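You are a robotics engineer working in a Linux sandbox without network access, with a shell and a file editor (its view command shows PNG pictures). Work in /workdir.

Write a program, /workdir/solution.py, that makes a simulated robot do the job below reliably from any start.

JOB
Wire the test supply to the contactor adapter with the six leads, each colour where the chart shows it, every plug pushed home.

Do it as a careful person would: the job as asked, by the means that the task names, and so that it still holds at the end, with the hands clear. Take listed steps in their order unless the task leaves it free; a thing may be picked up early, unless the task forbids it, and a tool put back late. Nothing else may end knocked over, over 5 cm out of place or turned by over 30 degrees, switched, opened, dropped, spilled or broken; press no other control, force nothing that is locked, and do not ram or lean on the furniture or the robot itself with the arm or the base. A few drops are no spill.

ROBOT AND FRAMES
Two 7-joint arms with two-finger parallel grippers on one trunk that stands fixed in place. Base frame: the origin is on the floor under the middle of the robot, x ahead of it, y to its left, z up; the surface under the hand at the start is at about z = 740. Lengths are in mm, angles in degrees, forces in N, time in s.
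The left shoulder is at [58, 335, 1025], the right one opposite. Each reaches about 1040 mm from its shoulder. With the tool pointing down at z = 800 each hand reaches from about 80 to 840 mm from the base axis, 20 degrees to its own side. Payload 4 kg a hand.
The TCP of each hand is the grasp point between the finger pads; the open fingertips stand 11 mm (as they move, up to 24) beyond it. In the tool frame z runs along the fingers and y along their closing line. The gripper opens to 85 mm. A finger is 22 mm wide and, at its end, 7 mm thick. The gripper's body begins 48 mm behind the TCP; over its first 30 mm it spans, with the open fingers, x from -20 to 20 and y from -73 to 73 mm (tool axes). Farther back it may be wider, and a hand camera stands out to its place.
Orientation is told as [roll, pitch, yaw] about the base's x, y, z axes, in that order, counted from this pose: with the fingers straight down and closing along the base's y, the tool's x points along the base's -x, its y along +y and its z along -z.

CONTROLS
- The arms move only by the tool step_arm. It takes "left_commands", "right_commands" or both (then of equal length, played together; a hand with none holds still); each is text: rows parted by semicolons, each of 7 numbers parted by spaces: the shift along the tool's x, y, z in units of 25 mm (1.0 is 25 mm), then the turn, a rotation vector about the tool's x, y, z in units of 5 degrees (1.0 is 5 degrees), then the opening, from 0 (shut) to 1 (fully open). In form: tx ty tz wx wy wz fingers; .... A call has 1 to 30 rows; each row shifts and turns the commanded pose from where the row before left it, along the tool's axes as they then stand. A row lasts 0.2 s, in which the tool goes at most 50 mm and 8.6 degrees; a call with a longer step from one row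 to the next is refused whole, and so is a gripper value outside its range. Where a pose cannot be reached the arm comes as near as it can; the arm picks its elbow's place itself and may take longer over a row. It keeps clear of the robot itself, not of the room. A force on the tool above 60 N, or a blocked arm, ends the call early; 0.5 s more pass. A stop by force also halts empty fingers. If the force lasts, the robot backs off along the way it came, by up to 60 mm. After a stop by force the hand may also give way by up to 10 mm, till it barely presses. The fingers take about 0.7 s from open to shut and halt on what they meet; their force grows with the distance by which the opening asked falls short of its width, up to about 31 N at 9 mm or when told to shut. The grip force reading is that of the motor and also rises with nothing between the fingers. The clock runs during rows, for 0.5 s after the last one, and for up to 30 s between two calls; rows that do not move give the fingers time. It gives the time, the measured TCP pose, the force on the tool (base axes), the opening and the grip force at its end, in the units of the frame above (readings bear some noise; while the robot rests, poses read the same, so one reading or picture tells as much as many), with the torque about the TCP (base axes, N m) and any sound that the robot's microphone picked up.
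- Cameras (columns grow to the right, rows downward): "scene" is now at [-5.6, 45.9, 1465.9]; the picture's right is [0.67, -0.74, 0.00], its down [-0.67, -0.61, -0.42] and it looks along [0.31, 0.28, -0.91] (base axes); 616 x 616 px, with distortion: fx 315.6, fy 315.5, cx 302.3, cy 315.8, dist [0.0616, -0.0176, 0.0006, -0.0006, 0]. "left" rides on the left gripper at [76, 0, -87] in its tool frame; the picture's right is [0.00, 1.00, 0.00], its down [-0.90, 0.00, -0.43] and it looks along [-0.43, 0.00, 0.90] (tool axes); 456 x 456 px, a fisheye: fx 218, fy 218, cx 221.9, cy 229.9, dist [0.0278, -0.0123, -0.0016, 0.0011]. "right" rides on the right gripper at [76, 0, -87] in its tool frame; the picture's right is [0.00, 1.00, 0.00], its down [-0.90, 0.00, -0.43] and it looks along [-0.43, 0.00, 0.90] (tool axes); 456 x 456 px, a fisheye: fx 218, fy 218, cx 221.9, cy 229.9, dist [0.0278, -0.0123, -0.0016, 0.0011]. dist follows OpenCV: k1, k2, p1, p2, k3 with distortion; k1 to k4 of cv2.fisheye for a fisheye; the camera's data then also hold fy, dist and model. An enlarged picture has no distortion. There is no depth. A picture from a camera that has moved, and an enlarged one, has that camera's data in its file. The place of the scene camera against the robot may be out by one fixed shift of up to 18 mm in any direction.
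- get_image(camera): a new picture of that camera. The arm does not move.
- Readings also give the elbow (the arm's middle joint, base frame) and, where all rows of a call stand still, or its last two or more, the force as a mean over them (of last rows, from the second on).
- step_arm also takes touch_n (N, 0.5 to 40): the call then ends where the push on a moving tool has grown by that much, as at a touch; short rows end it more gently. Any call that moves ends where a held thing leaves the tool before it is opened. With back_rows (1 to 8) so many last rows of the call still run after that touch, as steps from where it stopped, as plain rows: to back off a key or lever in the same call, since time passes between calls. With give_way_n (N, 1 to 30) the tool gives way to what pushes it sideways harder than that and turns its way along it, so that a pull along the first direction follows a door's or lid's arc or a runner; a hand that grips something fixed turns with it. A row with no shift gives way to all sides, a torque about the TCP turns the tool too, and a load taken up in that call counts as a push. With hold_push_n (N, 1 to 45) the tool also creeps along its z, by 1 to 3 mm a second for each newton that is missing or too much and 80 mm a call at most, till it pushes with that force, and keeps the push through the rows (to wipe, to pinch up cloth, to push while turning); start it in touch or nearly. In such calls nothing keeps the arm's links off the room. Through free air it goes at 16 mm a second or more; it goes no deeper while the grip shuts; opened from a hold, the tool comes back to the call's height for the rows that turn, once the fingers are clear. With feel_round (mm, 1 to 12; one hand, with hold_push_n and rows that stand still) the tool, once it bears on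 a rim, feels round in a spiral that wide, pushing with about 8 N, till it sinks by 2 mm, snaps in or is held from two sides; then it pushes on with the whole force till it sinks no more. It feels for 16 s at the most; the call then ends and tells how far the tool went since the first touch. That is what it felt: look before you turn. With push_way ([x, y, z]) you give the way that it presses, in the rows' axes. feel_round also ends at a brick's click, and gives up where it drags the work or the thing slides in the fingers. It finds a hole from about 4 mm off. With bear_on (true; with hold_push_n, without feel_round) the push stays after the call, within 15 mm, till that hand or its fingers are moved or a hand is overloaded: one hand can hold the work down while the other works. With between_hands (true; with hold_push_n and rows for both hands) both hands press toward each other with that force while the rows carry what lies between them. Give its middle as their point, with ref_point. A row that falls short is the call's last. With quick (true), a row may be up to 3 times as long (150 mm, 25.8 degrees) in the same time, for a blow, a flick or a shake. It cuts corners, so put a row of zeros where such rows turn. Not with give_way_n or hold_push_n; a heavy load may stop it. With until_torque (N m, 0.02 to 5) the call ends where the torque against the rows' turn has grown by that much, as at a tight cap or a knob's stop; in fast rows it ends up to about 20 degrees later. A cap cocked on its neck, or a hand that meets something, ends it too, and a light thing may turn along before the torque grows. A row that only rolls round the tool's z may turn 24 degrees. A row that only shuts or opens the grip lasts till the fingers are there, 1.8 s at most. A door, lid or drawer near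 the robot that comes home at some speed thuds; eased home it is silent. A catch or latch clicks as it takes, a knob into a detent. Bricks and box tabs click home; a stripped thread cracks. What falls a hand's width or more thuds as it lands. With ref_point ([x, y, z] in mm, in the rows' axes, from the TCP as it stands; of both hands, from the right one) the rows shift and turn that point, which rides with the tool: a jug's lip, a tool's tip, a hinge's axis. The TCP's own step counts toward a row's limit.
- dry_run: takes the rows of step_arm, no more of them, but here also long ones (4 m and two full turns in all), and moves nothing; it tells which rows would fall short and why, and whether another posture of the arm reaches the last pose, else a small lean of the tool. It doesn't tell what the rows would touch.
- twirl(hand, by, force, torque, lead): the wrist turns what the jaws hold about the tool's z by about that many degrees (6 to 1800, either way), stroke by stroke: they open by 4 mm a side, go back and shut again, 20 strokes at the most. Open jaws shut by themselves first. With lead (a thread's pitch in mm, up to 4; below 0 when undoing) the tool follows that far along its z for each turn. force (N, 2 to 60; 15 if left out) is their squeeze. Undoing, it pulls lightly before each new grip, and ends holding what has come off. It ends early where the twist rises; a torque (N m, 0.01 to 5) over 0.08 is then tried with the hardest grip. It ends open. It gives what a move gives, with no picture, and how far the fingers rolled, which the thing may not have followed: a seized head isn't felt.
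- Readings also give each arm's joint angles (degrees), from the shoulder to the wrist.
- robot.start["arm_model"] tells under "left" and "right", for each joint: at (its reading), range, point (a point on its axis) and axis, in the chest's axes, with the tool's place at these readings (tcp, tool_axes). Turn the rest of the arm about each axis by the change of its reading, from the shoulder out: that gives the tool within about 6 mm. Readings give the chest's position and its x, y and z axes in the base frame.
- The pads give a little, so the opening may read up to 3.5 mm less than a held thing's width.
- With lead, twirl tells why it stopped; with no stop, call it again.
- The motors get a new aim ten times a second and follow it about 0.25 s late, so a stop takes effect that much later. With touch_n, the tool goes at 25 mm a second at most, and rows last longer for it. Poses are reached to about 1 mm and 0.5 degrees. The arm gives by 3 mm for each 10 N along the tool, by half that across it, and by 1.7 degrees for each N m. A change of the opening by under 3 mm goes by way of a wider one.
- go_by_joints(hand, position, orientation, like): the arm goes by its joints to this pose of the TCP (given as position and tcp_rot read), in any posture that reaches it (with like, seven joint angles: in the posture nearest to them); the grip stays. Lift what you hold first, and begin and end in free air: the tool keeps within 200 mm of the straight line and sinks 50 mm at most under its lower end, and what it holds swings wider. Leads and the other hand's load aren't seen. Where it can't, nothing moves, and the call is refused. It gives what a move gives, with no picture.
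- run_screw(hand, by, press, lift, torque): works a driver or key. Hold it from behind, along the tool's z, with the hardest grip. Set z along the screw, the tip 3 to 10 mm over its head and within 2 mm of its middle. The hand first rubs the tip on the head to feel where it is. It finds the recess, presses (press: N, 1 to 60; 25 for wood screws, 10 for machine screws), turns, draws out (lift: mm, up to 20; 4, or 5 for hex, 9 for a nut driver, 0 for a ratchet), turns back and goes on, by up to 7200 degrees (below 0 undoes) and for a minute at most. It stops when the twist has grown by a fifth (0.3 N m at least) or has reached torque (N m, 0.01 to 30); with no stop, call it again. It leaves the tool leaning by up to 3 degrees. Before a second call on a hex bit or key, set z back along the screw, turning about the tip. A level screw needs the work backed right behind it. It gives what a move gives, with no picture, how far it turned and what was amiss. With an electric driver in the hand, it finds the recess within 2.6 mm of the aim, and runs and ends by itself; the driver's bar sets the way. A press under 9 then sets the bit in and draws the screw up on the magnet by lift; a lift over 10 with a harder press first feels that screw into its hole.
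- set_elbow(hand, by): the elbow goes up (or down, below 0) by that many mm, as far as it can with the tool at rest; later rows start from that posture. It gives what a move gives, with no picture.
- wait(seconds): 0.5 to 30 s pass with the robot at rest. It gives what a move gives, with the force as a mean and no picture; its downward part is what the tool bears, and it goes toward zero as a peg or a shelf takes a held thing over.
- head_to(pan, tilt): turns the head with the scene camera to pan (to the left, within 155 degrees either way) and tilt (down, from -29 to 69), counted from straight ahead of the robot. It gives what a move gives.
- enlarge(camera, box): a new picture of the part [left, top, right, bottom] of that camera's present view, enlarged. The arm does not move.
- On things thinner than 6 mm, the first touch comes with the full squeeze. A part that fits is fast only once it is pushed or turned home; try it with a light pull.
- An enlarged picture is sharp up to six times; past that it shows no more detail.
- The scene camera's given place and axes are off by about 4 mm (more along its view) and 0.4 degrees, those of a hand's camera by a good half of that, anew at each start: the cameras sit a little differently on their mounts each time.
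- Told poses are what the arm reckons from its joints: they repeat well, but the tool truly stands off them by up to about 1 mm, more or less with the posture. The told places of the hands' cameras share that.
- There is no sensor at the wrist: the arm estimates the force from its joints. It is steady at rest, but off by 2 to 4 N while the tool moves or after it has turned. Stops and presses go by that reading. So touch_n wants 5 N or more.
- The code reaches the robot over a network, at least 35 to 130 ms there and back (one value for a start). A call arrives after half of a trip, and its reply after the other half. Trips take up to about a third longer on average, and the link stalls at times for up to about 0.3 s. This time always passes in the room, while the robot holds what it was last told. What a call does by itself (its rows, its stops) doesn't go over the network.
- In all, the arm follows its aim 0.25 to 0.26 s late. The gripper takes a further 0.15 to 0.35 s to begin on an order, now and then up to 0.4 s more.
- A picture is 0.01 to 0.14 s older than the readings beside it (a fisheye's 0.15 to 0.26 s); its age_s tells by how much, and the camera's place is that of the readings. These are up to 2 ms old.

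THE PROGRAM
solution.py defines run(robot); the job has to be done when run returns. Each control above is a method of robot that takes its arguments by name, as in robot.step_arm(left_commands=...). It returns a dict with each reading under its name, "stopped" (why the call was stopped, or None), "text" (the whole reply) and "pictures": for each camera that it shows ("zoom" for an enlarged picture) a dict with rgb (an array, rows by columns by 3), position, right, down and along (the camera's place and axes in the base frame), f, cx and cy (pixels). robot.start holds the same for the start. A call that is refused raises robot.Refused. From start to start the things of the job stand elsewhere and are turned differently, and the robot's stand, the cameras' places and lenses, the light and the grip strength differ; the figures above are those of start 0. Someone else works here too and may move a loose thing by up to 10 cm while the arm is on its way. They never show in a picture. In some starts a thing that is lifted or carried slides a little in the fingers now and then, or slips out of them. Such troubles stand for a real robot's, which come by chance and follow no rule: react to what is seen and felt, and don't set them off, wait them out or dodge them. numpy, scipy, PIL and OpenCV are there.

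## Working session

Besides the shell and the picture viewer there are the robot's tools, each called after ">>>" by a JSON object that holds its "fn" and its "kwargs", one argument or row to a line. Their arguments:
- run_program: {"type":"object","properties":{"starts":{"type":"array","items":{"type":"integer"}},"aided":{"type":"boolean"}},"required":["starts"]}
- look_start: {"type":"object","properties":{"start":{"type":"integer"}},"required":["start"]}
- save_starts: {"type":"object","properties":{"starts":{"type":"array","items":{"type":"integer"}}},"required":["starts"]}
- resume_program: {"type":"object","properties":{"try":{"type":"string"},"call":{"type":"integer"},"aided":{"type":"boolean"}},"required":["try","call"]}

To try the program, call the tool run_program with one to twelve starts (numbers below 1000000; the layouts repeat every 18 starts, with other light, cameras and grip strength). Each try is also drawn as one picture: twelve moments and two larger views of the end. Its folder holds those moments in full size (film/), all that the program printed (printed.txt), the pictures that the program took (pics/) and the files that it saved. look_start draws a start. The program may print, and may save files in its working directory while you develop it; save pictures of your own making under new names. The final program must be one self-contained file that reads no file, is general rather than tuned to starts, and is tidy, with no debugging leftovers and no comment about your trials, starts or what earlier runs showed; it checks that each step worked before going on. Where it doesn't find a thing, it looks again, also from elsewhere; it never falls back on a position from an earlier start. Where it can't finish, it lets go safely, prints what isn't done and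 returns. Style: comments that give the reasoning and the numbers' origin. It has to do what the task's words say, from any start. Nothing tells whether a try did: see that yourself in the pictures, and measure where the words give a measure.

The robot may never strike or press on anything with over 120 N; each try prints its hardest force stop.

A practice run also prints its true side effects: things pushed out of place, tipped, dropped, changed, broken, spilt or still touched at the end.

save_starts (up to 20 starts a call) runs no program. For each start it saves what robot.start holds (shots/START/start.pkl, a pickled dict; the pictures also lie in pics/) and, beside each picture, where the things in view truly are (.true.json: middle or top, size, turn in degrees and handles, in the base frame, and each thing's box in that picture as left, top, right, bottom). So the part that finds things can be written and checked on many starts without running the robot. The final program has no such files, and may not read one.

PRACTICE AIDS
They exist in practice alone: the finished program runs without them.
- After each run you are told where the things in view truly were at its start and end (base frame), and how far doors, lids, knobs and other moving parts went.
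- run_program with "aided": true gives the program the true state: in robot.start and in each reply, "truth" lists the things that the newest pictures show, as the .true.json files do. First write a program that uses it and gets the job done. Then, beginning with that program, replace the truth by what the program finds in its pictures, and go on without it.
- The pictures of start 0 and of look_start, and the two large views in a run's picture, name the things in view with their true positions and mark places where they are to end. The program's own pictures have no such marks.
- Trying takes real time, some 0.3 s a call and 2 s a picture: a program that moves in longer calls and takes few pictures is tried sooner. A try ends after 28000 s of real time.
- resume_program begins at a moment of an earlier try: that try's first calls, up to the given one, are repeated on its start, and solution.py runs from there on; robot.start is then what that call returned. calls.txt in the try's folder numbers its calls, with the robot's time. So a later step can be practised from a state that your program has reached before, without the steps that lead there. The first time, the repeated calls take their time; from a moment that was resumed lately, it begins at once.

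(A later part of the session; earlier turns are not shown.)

```bash
cd /workdir && wc -l src/p*.py && cat src/p0_head.py src/p1_arm.py src/p2_body.py
```

```text
    64 src/p0_head.py
   223 src/p1_arm.py
   316 src/p2_body.py
   163 src/p3_view.py
   175 src/p4_box.py
   266 src/p5_plug.py
   112 src/p6_plan.py
   710 src/p7_job.py
    10 src/p8_run.py
  2039 total
"""Wire the test supply to the contactor adapter with six banana leads.

The plugs lie flat and the sockets face up, so each lead is handled like this:
one hand lifts it by a plug until the other plug hangs pin down, the second hand
takes that plug out of the air, the hands swap heights and the first hand takes
its own plug anew in the same way.  Both plugs are then upright and in hand, and
each is steered into its socket with that hand's camera and pushed home.

Lengths are in mm, angles in degrees and forces in N unless a name says otherwise.
"""
import functools
import itertools

import cv2
import numpy as np
from scipy import ndimage, optimize
from scipy.spatial.transform import Rotation

HANDS = ("left", "right")
OTHER = {"left": "right", "right": "left"}
SIDE = {"left": 1, "right": -1}
UP = np.array([0.0, 0.0, 1.0])
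TABLE_Z = 740.0


class Trouble(Exception):
    """A step did not work; the message says which."""


class NoWay(Trouble):
    """A move was not begun, since the arm has no free way to its goal."""


class EmptyHand(Trouble):
    """The fingers shut farther than a plug lets them."""


def unit(v):
    v = np.asarray(v, float)
    return v / np.linalg.norm(v, axis=-1, keepdims=True)


def level(heading):
    """The level unit vector with this heading."""
    a = np.radians(heading)
    return np.stack([np.cos(a), np.sin(a), np.zeros_like(a)], -1)


def heading_of(v):
    return np.degrees(np.arctan2(v[1], v[0]))


def wrapped(angle):
    return (angle + 180.0) % 360.0 - 180.0


def turn(axis, radians):
    """Rotation matrices about one axis, for one angle or an array of them."""
    x, y, z = axis
    k = np.array([[0, -z, y], [z, 0, -x], [-y, x, 0]], float)
    a = np.asarray(radians, float)[..., None, None]
    return np.eye(3) + np.sin(a) * k + (1 - np.cos(a)) * (k @ k)


# --------------------------------------------------------------------------- hand and arm

# A hand's pose is [x, y, z, heading, tilt]: the place of GRIP, the way that the side
# without the camera faces, and how far the fingers lean that way from straight down.
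# The closing line is always level.
FINGERS_DOWN = np.diag([-1.0, 1.0, -1.0])
GRIP = np.array([0.0, 0.0, 14.0])   # tool frame: 10 mm short of the nearly shut fingertips
PAD_END, PAD_HALF = 24.0, 11.0      # fingertip beyond the TCP, and half a finger's width
FULL_OPEN = 85.0
AJAR = 23.0                         # 5 mm clear of a plug on each side, and still slim
STRAIN_LIMIT = 8.0                  # in the units of Arm.strain: a joint about 4 degrees from its stop


def pose(place, heading, tilt):
    return np.array([*place, heading, tilt], float)


def shifted(hand_pose, by):
    return hand_pose + np.array([*by, 0.0, 0.0])


def tool_axes(hand_pose):
    heading, tilt = np.radians(hand_pose[..., 3]), np.radians(hand_pose[..., 4])
    return turn(UP, heading) @ turn((0, 1, 0), -tilt) @ FINGERS_DOWN


def tcp_of(hand_pose):
    return hand_pose[..., :3] - tool_axes(hand_pose) @ GRIP


def _hand_balls():
    """Balls (x, y, z, radius; tool frame) that fill the hand at 22 mm opening, from its outline."""
    balls = []
    for side in (-1, 1):
        for x in (-7, 7):
            balls += [(x, side * 14, z, 4) for z in (20, 12)]                      # fingertip
            balls += [(x * 0.6, side * 17, z, 7) for z in (6, -6)]                 # finger
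            balls += [(x, side * y, z, 7)                                          # outer link
                      for y, z in zip(np.linspace(37, 59, 6), np.linspace(-20, -64, 6))]
            balls += [(x * 1.6, side * 19, z, 9) for z in (-20, -36, -52)]         # inner link
        balls += [(0, side * 45, -75, 20), (0, side * 20, -70, 22),                # palm
                  (55, side * 25, -145, 24), (-47, side * 8, -96, 16)]             # wrist bulge, back box
    balls += [(80, 0, -100, 21), (52, 0, -115, 12), (-47, 0, -114, 18)]            # camera, its stalk
    balls += [(0, 0, z, 42) for z in range(-120, -300, -35)]
    return np.array(balls, float)


HAND_BALLS = _hand_balls()


def hand_balls(tcp, axes):
    """The hand's balls in the base frame, for one tool pose or an array of them."""
    centres = tcp[..., None, :] + HAND_BALLS[:, :3] @ np.swapaxes(axes, -1, -2)
    return np.concatenate([centres, np.broadcast_to(HAND_BALLS[:, 3:], (*centres.shape[:-1], 1))], -1)


def gap_between(a, b):
    """The smallest gap between two sets of balls."""
    apart = np.sqrt(sum((a[..., :, None, k] - b[..., None, :, k]) ** 2 for k in range(3)))
    return (apart - a[..., :, None, 3] - b[..., None, :, 3]).min((-1, -2))


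def rod(a, b, radius, count):
    """Balls along a link."""
    centres = a[..., None, :] + (b - a)[..., None, :] * np.linspace(0, 1, count)[:, None]
    return np.concatenate([centres, np.full((*centres.shape[:-1], 1), float(radius))], -1)


class Arm:
    """Kinematics of one arm (joint angles in radians), to foresee joint limits and clearances."""

    def __init__(self, model, chest):
        self.at = np.radians(model["at"])
        self.low, self.high = np.radians(model["range"]).T
        self.points = np.array(model["point"]) + chest
        self.axes = unit(model["axis"])
        self.tcp = np.array(model["tcp"]) + chest
        self.tool = Rotation.from_matrix(np.array(model["tool_axes"]).T).as_matrix()
        # With all joints at zero the arm stands straight up and its axes alternate z, y, z, ...
        tcp, tool, points, axes = (v[0] for v in self.forward(np.zeros((1, 7))))
        self.sense = np.sign(axes[np.arange(7), [2, 1, 2, 1, 2, 1, 2]])
        self.shoulder, self.tool_at_zero = points[1], tool
        self.upper, self.fore, self.hand = np.diff([points[1, 2], points[3, 2], points[5, 2], tcp[2]])
        # The mast with the head stands midway between the shoulders.
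        self.mast = np.vstack([rod(chest - 290 * UP, chest + 400 * UP, 40, 18), [*(chest + 470 * UP), 90]])

    def forward(self, q):
        """TCP, tool axes, and each joint's point and axis, for rows of joint angles."""
        spin = np.broadcast_to(np.eye(3), (len(q), 3, 3))
        shift = np.zeros((len(q), 3))
        points, axes = [], []
        for j in range(7):
            points.append(spin @ self.points[j] + shift)
            axes.append(spin @ self.axes[j])
            spin = spin @ turn(self.axes[j], q[:, j] - self.at[j])
            shift = points[-1] - spin @ self.points[j]
        return spin @ self.tcp + shift, spin @ self.tool, np.stack(points, 1), np.stack(axes, 1)

    def jacobian(self, tcp, _, points, axes):
        """For each joint, how it shifts (in hand lengths) and turns the tool."""
        return np.concatenate([np.cross(axes, tcp[:, None] - points) / self.hand, axes], 2)

    def follow(self, q, hand_pose, rounds=3):
        """Bring postures to a nearby pose with the least joint motion, as the robot does in rows.

        Gives the new postures and how far (about mm) each falls short.
        """
        place, axes_wanted, free = tcp_of(hand_pose), tool_axes(hand_pose), np.ones(q.shape)
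        for done in range(rounds + 1):
            tcp, tool, points, axes = self.forward(q)
            error = np.hstack([(place - tcp) / self.hand,
                               Rotation.from_matrix(axes_wanted @ tool.transpose(0, 2, 1)).as_rotvec()])
            if done == rounds:
                return q, np.linalg.norm(error, axis=1) * self.hand
            jac = self.jacobian(tcp, tool, points, axes) * free[..., None]   # a joint at its stop drops out
            step = jac @ np.linalg.solve(jac.transpose(0, 2, 1) @ jac + 1e-3 * np.eye(6), error[..., None])
            q = np.clip(q + step[..., 0], self.low, self.high)
            free = (q > self.low) & (q < self.high)

    def postures(self, hand_pose):
        """Postures within the joint limits for a pose: the elbow swung to either side, shoulder
        and wrist bent forward.  Small link offsets are left out (a few degrees)."""
        tool = tool_axes(hand_pose)
        reach = tcp_of(hand_pose) - self.hand * tool[:, 2] - self.shoulder
        far = np.linalg.norm(reach)
        bend = (far ** 2 - self.upper ** 2 - self.fore ** 2) / (2 * self.upper * self.fore)
        if abs(bend) >= 1:
            return np.zeros((0, 7))
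        along = reach / far
        aside = unit(np.cross(UP, along))
        swing = np.radians(np.arange(-60, 61, 10.0))[:, None]
        foot = (far ** 2 + self.upper ** 2 - self.fore ** 2) / (2 * far)
        elbow = foot * along + np.sqrt(self.upper ** 2 - foot ** 2) * (
            np.cos(swing) * np.cross(along, aside) + np.sin(swing) * aside)
        a = np.zeros((len(elbow), 7))
        a[:, 0], a[:, 1] = np.arctan2(elbow[:, 1], elbow[:, 0]), np.arccos(elbow[:, 2] / self.upper)
        frame = turn(UP, a[:, 0]) @ turn((0, 1, 0), a[:, 1])
        fore = np.einsum("nij,ni->nj", frame, reach - elbow)
        a[:, 2], a[:, 3] = np.arctan2(fore[:, 1], fore[:, 0]), np.arccos(bend)
        frame = frame @ turn(UP, a[:, 2]) @ turn((0, 1, 0), a[:, 3])
        m = frame.transpose(0, 2, 1) @ tool @ self.tool_at_zero.T
        a[:, 4], a[:, 5] = np.arctan2(m[:, 1, 2], m[:, 0, 2]), np.arccos(np.clip(m[:, 2, 2], -1, 1))
        a[:, 6] = np.arctan2(m[:, 2, 1], -m[:, 2, 0])
        q = np.radians(wrapped(np.degrees(a * self.sense)))
        return q[((q > self.low) & (q < self.high)).all(1)]

    def easy_postures(self, hand_pose, roll=0):
        """The postures within STRAIN_LIMIT; with roll = 1 or -1, those with the hand rolled that way."""
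        q = self.postures(hand_pose)
        return q[(self.strain(q) < STRAIN_LIMIT) & (self.roll(q) * roll >= 0)]

    @staticmethod
    def roll(q):
        """How far the hand is rolled against the upper arm."""
        return q[..., 4] + q[..., 6]

    def elbow_swings(self, q, hand_pose):
        """The postures met by swinging the elbow either way with the hand at rest: (steps, 2, joints)."""
        q, ways, chain = np.vstack([q, q]), None, []
        for _ in range(22):
            q, _ = self.follow(q, hand_pose)
            chain.append(q)
            idle = np.linalg.svd(self.jacobian(*self.forward(q)))[0][..., -1]
            ways = idle * ([[1], [-1]] if ways is None else np.sign(np.sum(idle * ways, 1))[:, None])
            q = np.clip(q + 0.14 * ways, self.low, self.high)
        return np.array(chain)

    def easiest(self, hand_pose, roll=0):
        """The mean strain of the three easiest postures for a pose, since the elbow drifts and
        needs leeway, and the arm's balls in the easiest."""
        q = self.easy_postures(hand_pose, roll)
        if len(q) < 3:
            return 50.0, hand_balls(tcp_of(hand_pose), tool_axes(hand_pose))
        strain = self.strain(q)
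        return np.sort(strain)[:3].mean(), self.balls(q[[strain.argmin()]])[0]

    def balls(self, q):
        """Balls that fill the whole arm; its links are about 92 mm thick."""
        tcp, tool, points, _ = self.forward(q)
        return np.concatenate([rod(points[:, 1] - 280 * UP, points[:, 1], 52, 6),
                               rod(points[:, 1], points[:, 3], 58, 9),
                               rod(points[:, 3], points[:, 5], 52, 8), hand_balls(tcp, tool)], 1)

    def strain(self, q):
        """How awkward postures are: under 1 is easy, over STRAIN_LIMIT the arm may fall short."""
        _, _, points, _ = self.forward(q)
        degrees = np.degrees(q)
        spare = np.degrees(np.minimum(q - self.low, self.high - q))
        links = np.concatenate([rod(points[:, 1], points[:, 3], 58, 6),
                                rod(points[:, 3], points[:, 5], 52, 6)], 1)

        def near(value, wanted):
            return np.maximum(0, 1 - value / wanted) ** 2

        along = unit(points[:, 5] - points[:, 1])
        elbow = points[:, 3] - points[:, 1]
        elbow_aside = np.sum(unit(elbow - along * np.sum(elbow * along, 1)[:, None])
                             * unit(np.cross(UP, along)), 1)
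        return (near(spare, np.array([25, 20, 25, 11, 25, 16, 25])) @ [12, 12, 12, 12, 12, 12, 1.5]
                + 12 * near(degrees[:, 3], 45)                       # elbow stretched
                + 4 * near(degrees[:, 5], 30)                        # wrist straight or bent back
                + 1.5 * near(degrees[:, 1], 10)                      # shoulder likewise
                + 12 * near(gap_between(links, self.mast), 70)
                + 0.8 * elbow_aside ** 2)

    def stray(self, start, end):
        """How far the tool leaves the straight line when the joints go evenly between two postures."""
        way = self.forward(np.linspace(start, end, 20))[0]
        return np.linalg.norm(way - np.linspace(way[0], way[-1], 20), axis=1).max()

    def track(self, q, path):
        """Follow a path of poses from each posture; gives for each step the postures and the worst
        strain so far."""
        trail, strains = [], []
        for hand_pose in path:
            before = q
            q, short = self.follow(q, hand_pose)
            whip = np.degrees(np.abs(q - before).max(1))     # a joint races near a singular posture
            strains.append(self.strain(q) + 4 * short + (np.maximum(0, whip - 14) / 9) ** 2)
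            trail.append(q)
        return np.array(trail), np.maximum.accumulate(strains)


# --------------------------------------------------------------------------- moving and looking

STRAY = 150.0        # how far off the straight line a move by joints may go; the robot refuses over 200
# A plug's body is 13 mm thick and may read 3.5 mm less; its sleeve and cable are under 8 mm.
PLUG_WIDTHS = (9.0, 15.5)


def change_between(a, b):
    change = b - a
    change[..., 3] = wrapped(change[..., 3])
    return change


def path_through(poses):
    """Straight moves through poses (of one hand or both), in steps of at most 30 mm and 6 degrees."""
    path = [poses[0]]
    for goal in poses[1:]:
        change = change_between(path[-1], goal)
        count = int(np.ceil(max(np.linalg.norm(change[..., :3], axis=-1).max() / 30,
                                np.linalg.norm(change[..., 3:], axis=-1).max() / 6, 1)))
        path += list(np.linspace(path[-1], path[-1] + change, count + 1)[1:])


def crowding(gaps):
    """The cost of coming nearer to the robot's other parts than at first; 8 mm of gap is the limit."""
    cost = 12 * np.maximum(0, 1 - gaps / 45) ** 2
    return cost.max(0) - cost[0]


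class Body:
    """The robot: keeps its last readings, the pose that each hand was told to take, and what it holds."""

    def __init__(self, robot):
        self.robot, self.reading = robot, robot.start
        chest = np.array(robot.start["chest position"])
        self.arms = {hand: Arm(robot.start["arm_model"][hand], chest) for hand in HANDS}
< truncated lines 336-338 >
...snaps into its seat and pops out of it
        self.room_gap = lambda hand, balls: (balls[..., 2] - balls[..., 3] - TABLE_Z).min(-1)
        self.aim, self.told, self.mounts, self.mount_errors = {}, {}, {}, {}
        self.first_views, self.lenses, self.gains = {}, {}, {}
        for camera in ("scene", *HANDS):
            picture = robot.start["pictures"].get(camera) or robot.get_image(camera=camera)["pictures"][camera]
            self.first_views[camera], self.lenses[camera], self.gains[camera] = View(picture), View(picture), 1.0
        for hand in HANDS:
            self.count_from_here(hand)
            lens, (tcp, axes) = self.lenses[hand], self.tool(hand)
            self.mounts[hand] = ((lens.place - tcp) @ axes, axes.T @ lens.axes)
            self.mount_errors[hand] = mount_error(lens, tcp, axes)

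    # Readings

    def tool(self, hand):
        spin = Rotation.from_euler("xyz", self.reading[hand + "_tcp_rot"], degrees=True)
        return np.array(self.reading[hand + "_position"]), spin.as_matrix() @ FINGERS_DOWN

    def pose(self, hand):
        tcp, axes = self.tool(hand)
        heading = heading_of(axes[:, 1]) - 90
        return pose(tcp + axes @ GRIP, heading, np.degrees(np.arctan2(axes[:, 2] @ level(heading), -axes[2, 2])))

    def joints(self, hand):
        return np.radians([self.reading[hand + "_joint angles"]])

    def width(self, hand):
        return self.reading[hand + "_gripper_width"]

    def has_plug(self, hand):
        return PLUG_WIDTHS[0] < self.width(hand) < PLUG_WIDTHS[1]

    def listen(self, reply):
        self.snapped += sum(line.count("snap") - line.count("pop")
                            for line in reply["text"].split("\n") if line.startswith("heard"))
        return reply

    def note(self, reading):
        self.reading = self.listen(reading)

    def count_from_here(self, hand):
        self.aim[hand], self.told[hand] = self.pose(hand), self.tool(hand)

    def check_holds(self):
        lost = [hand for hand in self.holds if not self.has_plug(hand)]
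        for hand in lost:
            self.let_go(hand)
        if lost:
            raise Trouble(f"the plug slipped out of the {lost[0]} hand")

    # Moves

    def play(self, rows, **options):
        """Send rows of [shift in mm, turn in degrees] with each hand's present opening."""
        commands = {hand + "_commands": ";".join(
            " ".join(f"{v:.5f}" for v in (*row[:3] / 25, *row[3:] / 5, self.opening[hand] / FULL_OPEN))
            for row in rows[hand]) for hand in rows}
        try:
            self.note(self.robot.step_arm(**commands, **options))
        except self.robot.Refused as refusal:
            for hand in rows:
                self.count_from_here(hand)
            raise NoWay(f"a move was refused: {refusal}") from None

    def set_fingers(self, hand, opening):
        self.opening[hand] = opening
        self.play({hand: np.zeros((1, 6))})
        if self.reading["stopped"]:
            self.count_from_here(hand)

    def grip(self, hand, how):
        self.set_fingers(hand, 0)
        if not self.has_plug(hand):
            width = self.width(hand)
            self.let_go(hand)
            kind = EmptyHand if width <= PLUG_WIDTHS[0] else Trouble
            raise kind(f"the {hand} hand shut to {width} mm instead of on a plug")
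        self.holds[hand] = how

    def let_go(self, hand, opening=AJAR):
        self.holds.pop(hand, None)
        self.set_fingers(hand, opening)

    def glide(self, goals, seconds=0.2, ease=0.0, rest=0, resumed=False, **options):
        """Move one or both hands straight to their goals; tells whether nothing stopped the move.

        With ease = 1 the speed rises and falls as one smooth wave, which hardly sets a hanging
        plug swinging once the move lasts two of its periods (1.1 s each).
        """
        changes = {hand: change_between(self.aim[hand], goal) for hand, goal in goals.items()}
        # After a stop the closing line may be out of level; that is put right on the way.
        skews = {hand: Rotation.from_matrix(tool_axes(self.aim[hand]).T @ self.told[hand][1]).as_rotvec(degrees=True)
                 for hand in goals}
        # A row may go 50 mm and turn 8.6 degrees.
        least = max(max(np.linalg.norm(c[:3]) / 45, (np.linalg.norm(c[3:]) + np.linalg.norm(skews[hand])) / 8)
                    for hand, c in changes.items())
        count = int(max(1, np.ceil(least * (1 + ease)), round(seconds / 0.2)))
        if count + rest > 30:                                        # too long for one call
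            halfway = {hand: self.aim[hand] + change / 2 for hand, change in changes.items()}
            return (self.glide(halfway, seconds / 2, ease, **options)
                    and self.glide(goals, seconds / 2, ease, rest, **options))
        share = np.linspace(0, 1, count + 1)
        share -= ease * np.sin(2 * np.pi * share) / (2 * np.pi)
        rows = {}
        for hand, change in changes.items():
            way = self.aim[hand] + change * share[:, None]
            axes = tool_axes(way) @ Rotation.from_rotvec(np.outer(1 - share, skews[hand]), degrees=True).as_matrix()
            places = way[:, :3] - axes @ GRIP
            shifts = np.einsum("nij,ni->nj", axes[:-1], np.diff(places, axis=0))
            turns = Rotation.from_matrix(axes[:-1].transpose(0, 2, 1) @ axes[1:]).as_rotvec(degrees=True)
            rows[hand] = np.vstack([np.hstack([shifts, turns]), np.zeros((rest, 6))])
            self.aim[hand], self.told[hand] = way[-1], (places[-1], axes[-1])
        self.play(rows, **options)
        stopped, short = self.reading["stopped"], "as far as the arm can" in self.reading["text"]
        if stopped or short:
            for hand in goals:
                self.count_from_here(hand)
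        self.check_holds()
        if stopped and "left the tool" in stopped and not resumed:   # only a cable, since the plugs are held
            return self.glide(goals, seconds, ease, rest, True, **options)
        if stopped and "touch_n" not in options:
            raise Trouble(f"a move was {stopped}")
        if short and not stopped and any(np.abs(change_between(self.aim[h], goals[h])).max() > 4 for h in goals):
            raise Trouble("an arm fell short of its goal")
        return not stopped

    def nudge(self, hand, by, seconds=0.2, **options):
        return self.glide({hand: shifted(self.aim[hand], by)}, seconds, **options)

    def cost_of(self, moves, **postures):
        """Rehearse straight moves, each {hand: goal}: the worst strain plus the cost of coming near
        anything.  It starts from the present postures, or from each of those given for one hand."""
        poses = [np.array([self.aim[hand] for hand in HANDS])]
        for goals in moves:
            poses.append(np.array([goals.get(hand, last) for hand, last in zip(HANDS, poses[-1])]))
        paths, cost, balls = path_through(poses), 0.0, {}
        for k, (hand, arm) in enumerate(self.arms.items()):
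            q = postures.get(hand, self.joints(hand))
            balls[hand] = arm.balls(q)
            if any(hand in goals for goals in moves):
                trail, strain = arm.track(q, paths[:, k])
                balls[hand] = arm.balls(trail.reshape(-1, 7)).reshape(*trail.shape[:2], -1, 4)
                inherited = max(0, arm.strain(self.joints(hand))[0] - STRAIN_LIMIT / 2)     # no bar to moving on
                cost = cost + strain[-1] - inherited + self.cost_of_nearness(hand, balls[hand], arm.mast)
        return np.squeeze(cost + crowding(gap_between(*balls.values())))

    def cost_of_nearness(self, hand, balls, others):
        room = self.room_gap(hand, balls[..., 6:, :])         # the first six are the shoulder's fixed post
        wanted = np.minimum(room[0], room[-1].clip(2, 20))    # a move may begin or end close to the work
        return crowding(gap_between(balls, others)) + np.maximum(0, wanted - room.min(0)) / 2

    def others(self, hand):
        """Balls that fill the rest of the robot."""
        return np.vstack([self.arms[OTHER[hand]].balls(self.joints(OTHER[hand]))[0], self.arms[hand].mast])

    def ways_to(self, hand, goal, then=(), roll=0, stray=STRAY):
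        """Ways to a goal, the best first: (cost, posture there, straight moves or None for "by joints").

        The posture has to be easy for the straight moves `then`, and must be reached without coming
        near anything or going more than `stray` off the straight line.
        """
        arm, here, now, others = self.arms[hand], self.aim[hand], self.joints(hand), self.others(hand)
        halfway = here + change_between(here, goal) / 2
        # The hand may turn either way round.  That is easiest upright and within 590 mm of the shoulder.
        out = (halfway[:3] - arm.shoulder) * [1, 1, 0]
        easy = shifted(halfway, -max(0, np.linalg.norm(out) - 590) * unit(out)) * [1, 1, 1, 1, 0]
        about = np.array([0, 0, 0, 180, 0])
        routes = [[goal], [easy, goal], [easy + about, goal], [halfway + about, goal]]
        q = np.vstack([arm.track(now, path_through([here, *route]))[0][-1] for route in routes]
                      + [arm.easy_postures(goal, roll)])
        routes += [None] * (len(q) - len(routes))
        q, _ = arm.follow(q, goal, 6)
        trail, strain = arm.track(q, path_through([goal, *then]))
        cost = strain[-1] + STRAIN_LIMIT * (arm.roll(q) * roll < 0)
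        effort = (3 if hand in self.holds else 1) + 0.3 * np.abs(q - now).max(1)
        effort[:4] = 0, 0.3, 1.2, 1.2
        left, checked = set(range(len(q))), set()
        while left:          # clearances take long to reckon, so only those of the best so far are
            i = min(left, key=lambda k: cost[k] + effort[k] + 100 * (cost[k] >= STRAIN_LIMIT))
            if i in checked:
                left.remove(i)
                yield cost[i], q[i], routes[i]
                continue
            checked.add(i)
            if routes[i]:
                cost[i] = max(cost[i], self.cost_of([{hand: p} for p in routes[i]]))
            else:
                cost[i] += (self.cost_of_nearness(hand, arm.balls(np.linspace(now[0], q[i], 24)), others)
                            + max(0, arm.stray(now[0], q[i]) - stray) / 5)
            cost[i] += crowding(gap_between(arm.balls(trail[:, i]), others))

    def by_joints(self, hand, goal, q):
        """Tells whether the robot took the move on.  A wide arc is cut into four."""
        arm, now = self.arms[hand], self.joints(hand)[0]
        way = np.linspace(now, q, 5 if arm.stray(now, q) > STRAY else 2)[1:]
        places, axes = arm.forward(way)[:2]
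        places[-1], axes[-1] = tcp_of(goal), tool_axes(goal)
        for place, tool, posture in zip(places, axes, way):
            orientation = Rotation.from_matrix(tool @ FINGERS_DOWN).as_euler("xyz", degrees=True)
            try:
                self.note(self.robot.go_by_joints(hand=hand, position=place.tolist(), orientation=orientation.tolist(),
                                                  like=np.degrees(posture).tolist()))
            except self.robot.Refused:
                return False
            self.count_from_here(hand)
            self.check_holds()
            if np.linalg.norm(self.tool(hand)[0] - place) > 5 or np.abs(self.tool(hand)[1] - tool).max() > 0.07:
                raise Trouble(f"the {hand} arm stopped on its way")
        self.aim[hand], self.told[hand] = goal, (places[-1], axes[-1])
        return True

    def reach(self, hand, goal, then=(), roll=0, stray=STRAY):
        """Go to a pose, straight or by joints, in a posture that suits the moves to follow."""
        start = self.reading
        for cost, q, route in self.ways_to(hand, goal, then, roll, stray):
            if cost >= STRAIN_LIMIT or self.reading is not start:        # half a move makes the other ways stale
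                break
            if all(self.glide({hand: p}, ease=0.3) for p in route) if route else self.by_joints(hand, goal, q):
                return
        raise NoWay(f"the {hand} arm has no free way to its goal")

    def swing_elbow(self, hand, moves):
        """With the hand at rest, put the elbow where straight moves are easiest, above all the first."""
        arm, here = self.arms[hand], self.aim[hand]
        chain = arm.elbow_swings(self.joints(hand), here)
        q = chain.reshape(-1, 7)
        gaps = gap_between(arm.balls(q), self.others(hand))
        on_the_way = (arm.strain(q) + np.maximum(0, min(45, gaps[0]) - gaps) / 4).reshape(-1, 2)
        whole = self.cost_of(moves, **{hand: q})
        after = (self.cost_of(moves[:1], **{hand: q}) + np.minimum(whole - whole.min(), 2 * STRAIN_LIMIT)) / 2
        cost = np.maximum.accumulate(on_the_way) / 2 + after.reshape(-1, 2) + 0.1 * np.arange(len(chain))[:, None]
        steps, way = np.unravel_index(cost.argmin(), cost.shape)
        if cost.min() < cost[0, 0] - 1:
            for step in [*range(5, steps - 1, 5), steps]:      # in short moves the hand stays within 10 mm
                self.by_joints(hand, here, chain[step, way])

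    def prepare(self, *moves):
        """Make ready for straight moves, each {hand: goal}."""
        if self.cost_of(moves) > STRAIN_LIMIT / 2:
            for hand in moves[0]:
                self.swing_elbow(hand, moves)
            if self.cost_of(moves[:1]) > 2 * STRAIN_LIMIT:
                raise NoWay("the arms have no free way to their goals")

    # Pictures

    def lens(self, camera):
        """The camera's whole view where it now stands (its picture is an old one)."""
        lens = self.lenses[camera]
        if camera in HANDS:
            (tcp, axes), (place, spin) = self.tool(camera), self.mounts[camera]
            lens.place, lens.axes = tcp + axes @ place, axes @ spin
        return lens

    def look_toward(self, pan):
        """Turn the head and take a wide picture."""
        self.note(self.robot.head_to(pan=float(pan), tilt=58.0))
        self.lenses["scene"] = View(self.listen(self.robot.get_image(camera="scene"))["pictures"]["scene"])
        return self.lenses["scene"]

    def zoom(self, camera, point, reach):
        """An enlarged picture of what lies within `reach` of a point."""
        lens = self.lens(camera)
        ray = unit(point - lens.place)
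        side = unit(np.cross(lens.axes[:, 1], ray))
        rim = lens.pixels(point + reach * np.array([side, -side, np.cross(ray, side), -np.cross(ray, side)]))
        size = lens.rgb.shape[0]
        half = np.clip(np.ptp(rim, axis=0).max() / 2, 0.08 * size, 0.35 * size)
        middle = np.clip((rim.min(0) + rim.max(0)) / 2, half, size - half)
        box = np.round([*(middle - half), *(middle + half)]).astype(int).tolist()
        view = View(self.listen(self.robot.enlarge(camera=camera, box=box))["pictures"]["zoom"], self.gains[camera])
        if camera in HANDS:
            view.place += self.tool(camera)[1] @ self.mount_errors[camera]
        return view
```

```bash
cd /workdir && cat src/p6_plan.py src/p8_run.py
```

```text
# --------------------------------------------------------------------------- where the hands work

# How a hand holds a plug: as taken off the table, ready for a socket, or meant so but badly.
FLAT, UPRIGHT, ASKEW = "flat", "upright", "askew"
# An upright plug is held with the hand leaning by TILT, the least at which the cable passes the
# hand's back, and GRIP_AT from its tip, which leaves the pads 11 mm above the box when it is home.
TILT, GRIP_AT = 40.0, 40.0
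# For each way of holding one plug: the hand's tilt that sends the cable out clear of it, and how
# far ahead of and below the hand the other plug's grip point then hangs.
HANGING = {FLAT: (30.0, 73.0, 305.0), UPRIGHT: (18.0, 42.0, 286.0), ASKEW: (18.0, 42.0, 286.0)}


class Stance:
    """One hand's poses at the station: the place in front of the boxes where plugs are taken out
    of the air.  It has one heading for that, and one for holding the lead up for the other hand."""

    def __init__(self, station, outward, low_heading, high_heading):
        def at(heading, back, up, tilt):
            return pose(station - back * level(heading) + up * UP, heading, tilt)

        self.catching = at(low_heading, 0, 0, TILT)
        self.watching = at(low_heading, 36, 10, TILT)
        self.waiting = at(low_heading, 85, 30, TILT)
        self.holding = {how: at(high_heading, ahead, below, tilt) for how, (tilt, ahead, below) in HANGING.items()}
        self.overlooking = shifted(at(low_heading, 0, 160, 35), 70 * outward)
        # Before the hands pass each other, the lower one backs away and the upper one leads the cable on.
        self.dodging = shifted(at(low_heading, 55, 40, 36), 40 * outward)
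        self.leading = {how: shifted(at(high_heading, ahead - 42, below - 46, tilt), 30 * outward)
                        for how, (tilt, ahead, below) in HANGING.items()}
        # Where the hands pass each other; leaning so, the cable between them sags away from them.
        self.abreast = shifted(at((low_heading + high_heading) / 2, 55, 150, 22), 68 * outward)


def choose_station(arms, bench, rolls):
    """The station and both hands' stances, such that the arms are at ease and keep clear of each other."""
    options, front = [], min(bench.local(panel.middle)[0] for panel in bench.panels.values())
    for left in (-100, -50, 0, 50, 100):
        # So high that the hands see a plug against the boxes' white tops, not the adapter's grey front.
        station, stances = bench.point(front - 110, left, 58), {hand: [] for hand in HANDS}
        for hand, swing, more in itertools.product(HANDS, range(0, 71, 10), (0, 15)):
            arm, roll, heading = arms[hand], rolls[hand], bench.heading - SIDE[hand] * swing
            stance = Stance(station, SIDE[hand] * bench.axes[1], heading, heading - SIDE[hand] * more)
            strains, balls = zip(*(arm.easiest(p, roll) for p in (
                stance.watching, stance.abreast, stance.holding[FLAT], stance.holding[UPRIGHT])))
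            if max(strains) < STRAIN_LIMIT:
                # On the way down the wrist comes near to straight, which no single pose shows.
                down = arm.track(arm.easy_postures(stance.abreast, roll),
                                 path_through([stance.abreast, stance.catching]))[1][-1]
                cost = np.sort(down)[:5].mean() + max(strains) + (swing / 60) ** 2 + more / 40
                stances[hand].append((cost, stance, balls[0], balls[1], np.vstack(balls[2:])))
        for a, b in itertools.product(*stances.values()):
            gap = min(gap_between(mine, yours) for mine, yours in zip(a[2:], b[:1:-1]))
            options.append((a[0] + b[0] + max(0, 65 - gap) / 8 + (left / 120) ** 2, station, a[1], b[1]))
    if not options:
        raise Trouble("the arms cannot both reach the place in front of the boxes")
    _, station, *stances = min(options, key=lambda option: option[0])
    return station, dict(zip(HANDS, stances))


class Approaches:
    """What each heading of the hand costs at each socket, given the plugs that stand around it."""

    SWINGS = np.arange(-68, 69, 4.0)

    def __init__(self, arms, bench):
        self.strain, self.gap, self.gap_to = {}, {}, {}
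        sockets = list(itertools.product(HANDS, range(6)))
        for hand, index in sockets:
            panel = bench.panels[hand]
            poses = np.array([pose(panel.sockets[index] + (GRIP_AT - PIN) * UP, panel.heading + swing, TILT)
                              for swing in self.SWINGS])
            balls = hand_balls(tcp_of(poses), tool_axes(poses))
            self.gap[hand, index] = bench.gap(balls)
            self.gap_to[hand, index] = {other: bench.plug_gap(balls, *other) for other in sockets}
            for roll in (1, -1):
                # A hand may have to lean 6 degrees more, and best comes a little from its own side.
                strains = [arms[hand].easiest(p + [0, 0, 30, 0, 6], roll)[0] for p in poses]
                self.strain[hand, index, roll] = strains + ((self.SWINGS + 12 * SIDE[hand]) / 40) ** 2
        # The last joint's stops lie where the camera faces the shoulder, which is near all poses with
        # an upright plug.  Each arm keeps to one side of the stops for the whole job.
        self.rolls = {hand: min((1, -1), key=lambda roll: sum(
            np.minimum(self.strain[hand, index, roll], STRAIN_LIMIT).mean() for index in range(6))) for hand in HANDS}

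    def best(self, socket, filled):
        """The cost and the heading (from the panel's) of the best approach."""
        gap = np.min([self.gap[socket]] + [self.gap_to[socket][other] for other in filled if other != socket], 0)
        cost = self.strain[(*socket, self.rolls[socket[0]])] + (np.maximum(0, 10 - gap) / 4) ** 2
        return cost.min(), self.SWINGS[cost.argmin()]

    def order(self, wiring):
        """The order of the colours in which seated plugs are least in the way."""
        def cost(colours):
            sockets = [(hand, wiring[hand].index(colour)) for colour in colours for hand in HANDS]
            return sum(self.best(socket, sockets[:k])[0] for k, socket in enumerate(sockets))

        return min(itertools.permutations(COLOURS), key=cost)


def lying_grips(plug, bench, filled):
    """Poses that take a lying plug from above, each with the gap that the hand then has to the things
    around.  The camera is over the pin, so that the cable leaves by the hand's free side."""
    # The finger on a crowded side keeps close to the plug: 3.5 of its 5 mm of play may go.
    middle = plug.middle - 3.5 * np.tanh(4 * np.diff(plug.clutter)) * np.cross(UP, plug.axis)
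    for tilt in (0, -12, -24, -36, 15, 30):
        # The pads' lowest corner passes the plug's axis by 4.5 mm, 2 mm clear of the table.
        lowest = (PAD_END - GRIP[2]) * np.cos(np.radians(tilt)) + PAD_HALF * abs(np.sin(np.radians(tilt)))
        grip = pose(middle + (lowest - 4.5) * UP, heading_of(plug.axis), tilt)
        balls = hand_balls(tcp_of(grip), tool_axes(grip))
        balls[:, 2] = np.maximum(balls[:, 2], middle[2] + balls[:, 3] + 12)   # what it lies on is no obstacle
        yield grip, bench.gap(balls, filled)


def run(robot):
    job = Job(robot)
    if not attempt(job.survey):
        print("Not done: no lead is wired.")
        return
    faults = job.wire_all()
    for hand, index in faults:
        print(f"Not done: the {job.wiring[hand][index]} plug is not known to be home in the {BOX[hand]}.")
    if not faults:
        print("All twelve plugs snapped home and stand where the chart shows them.")
```

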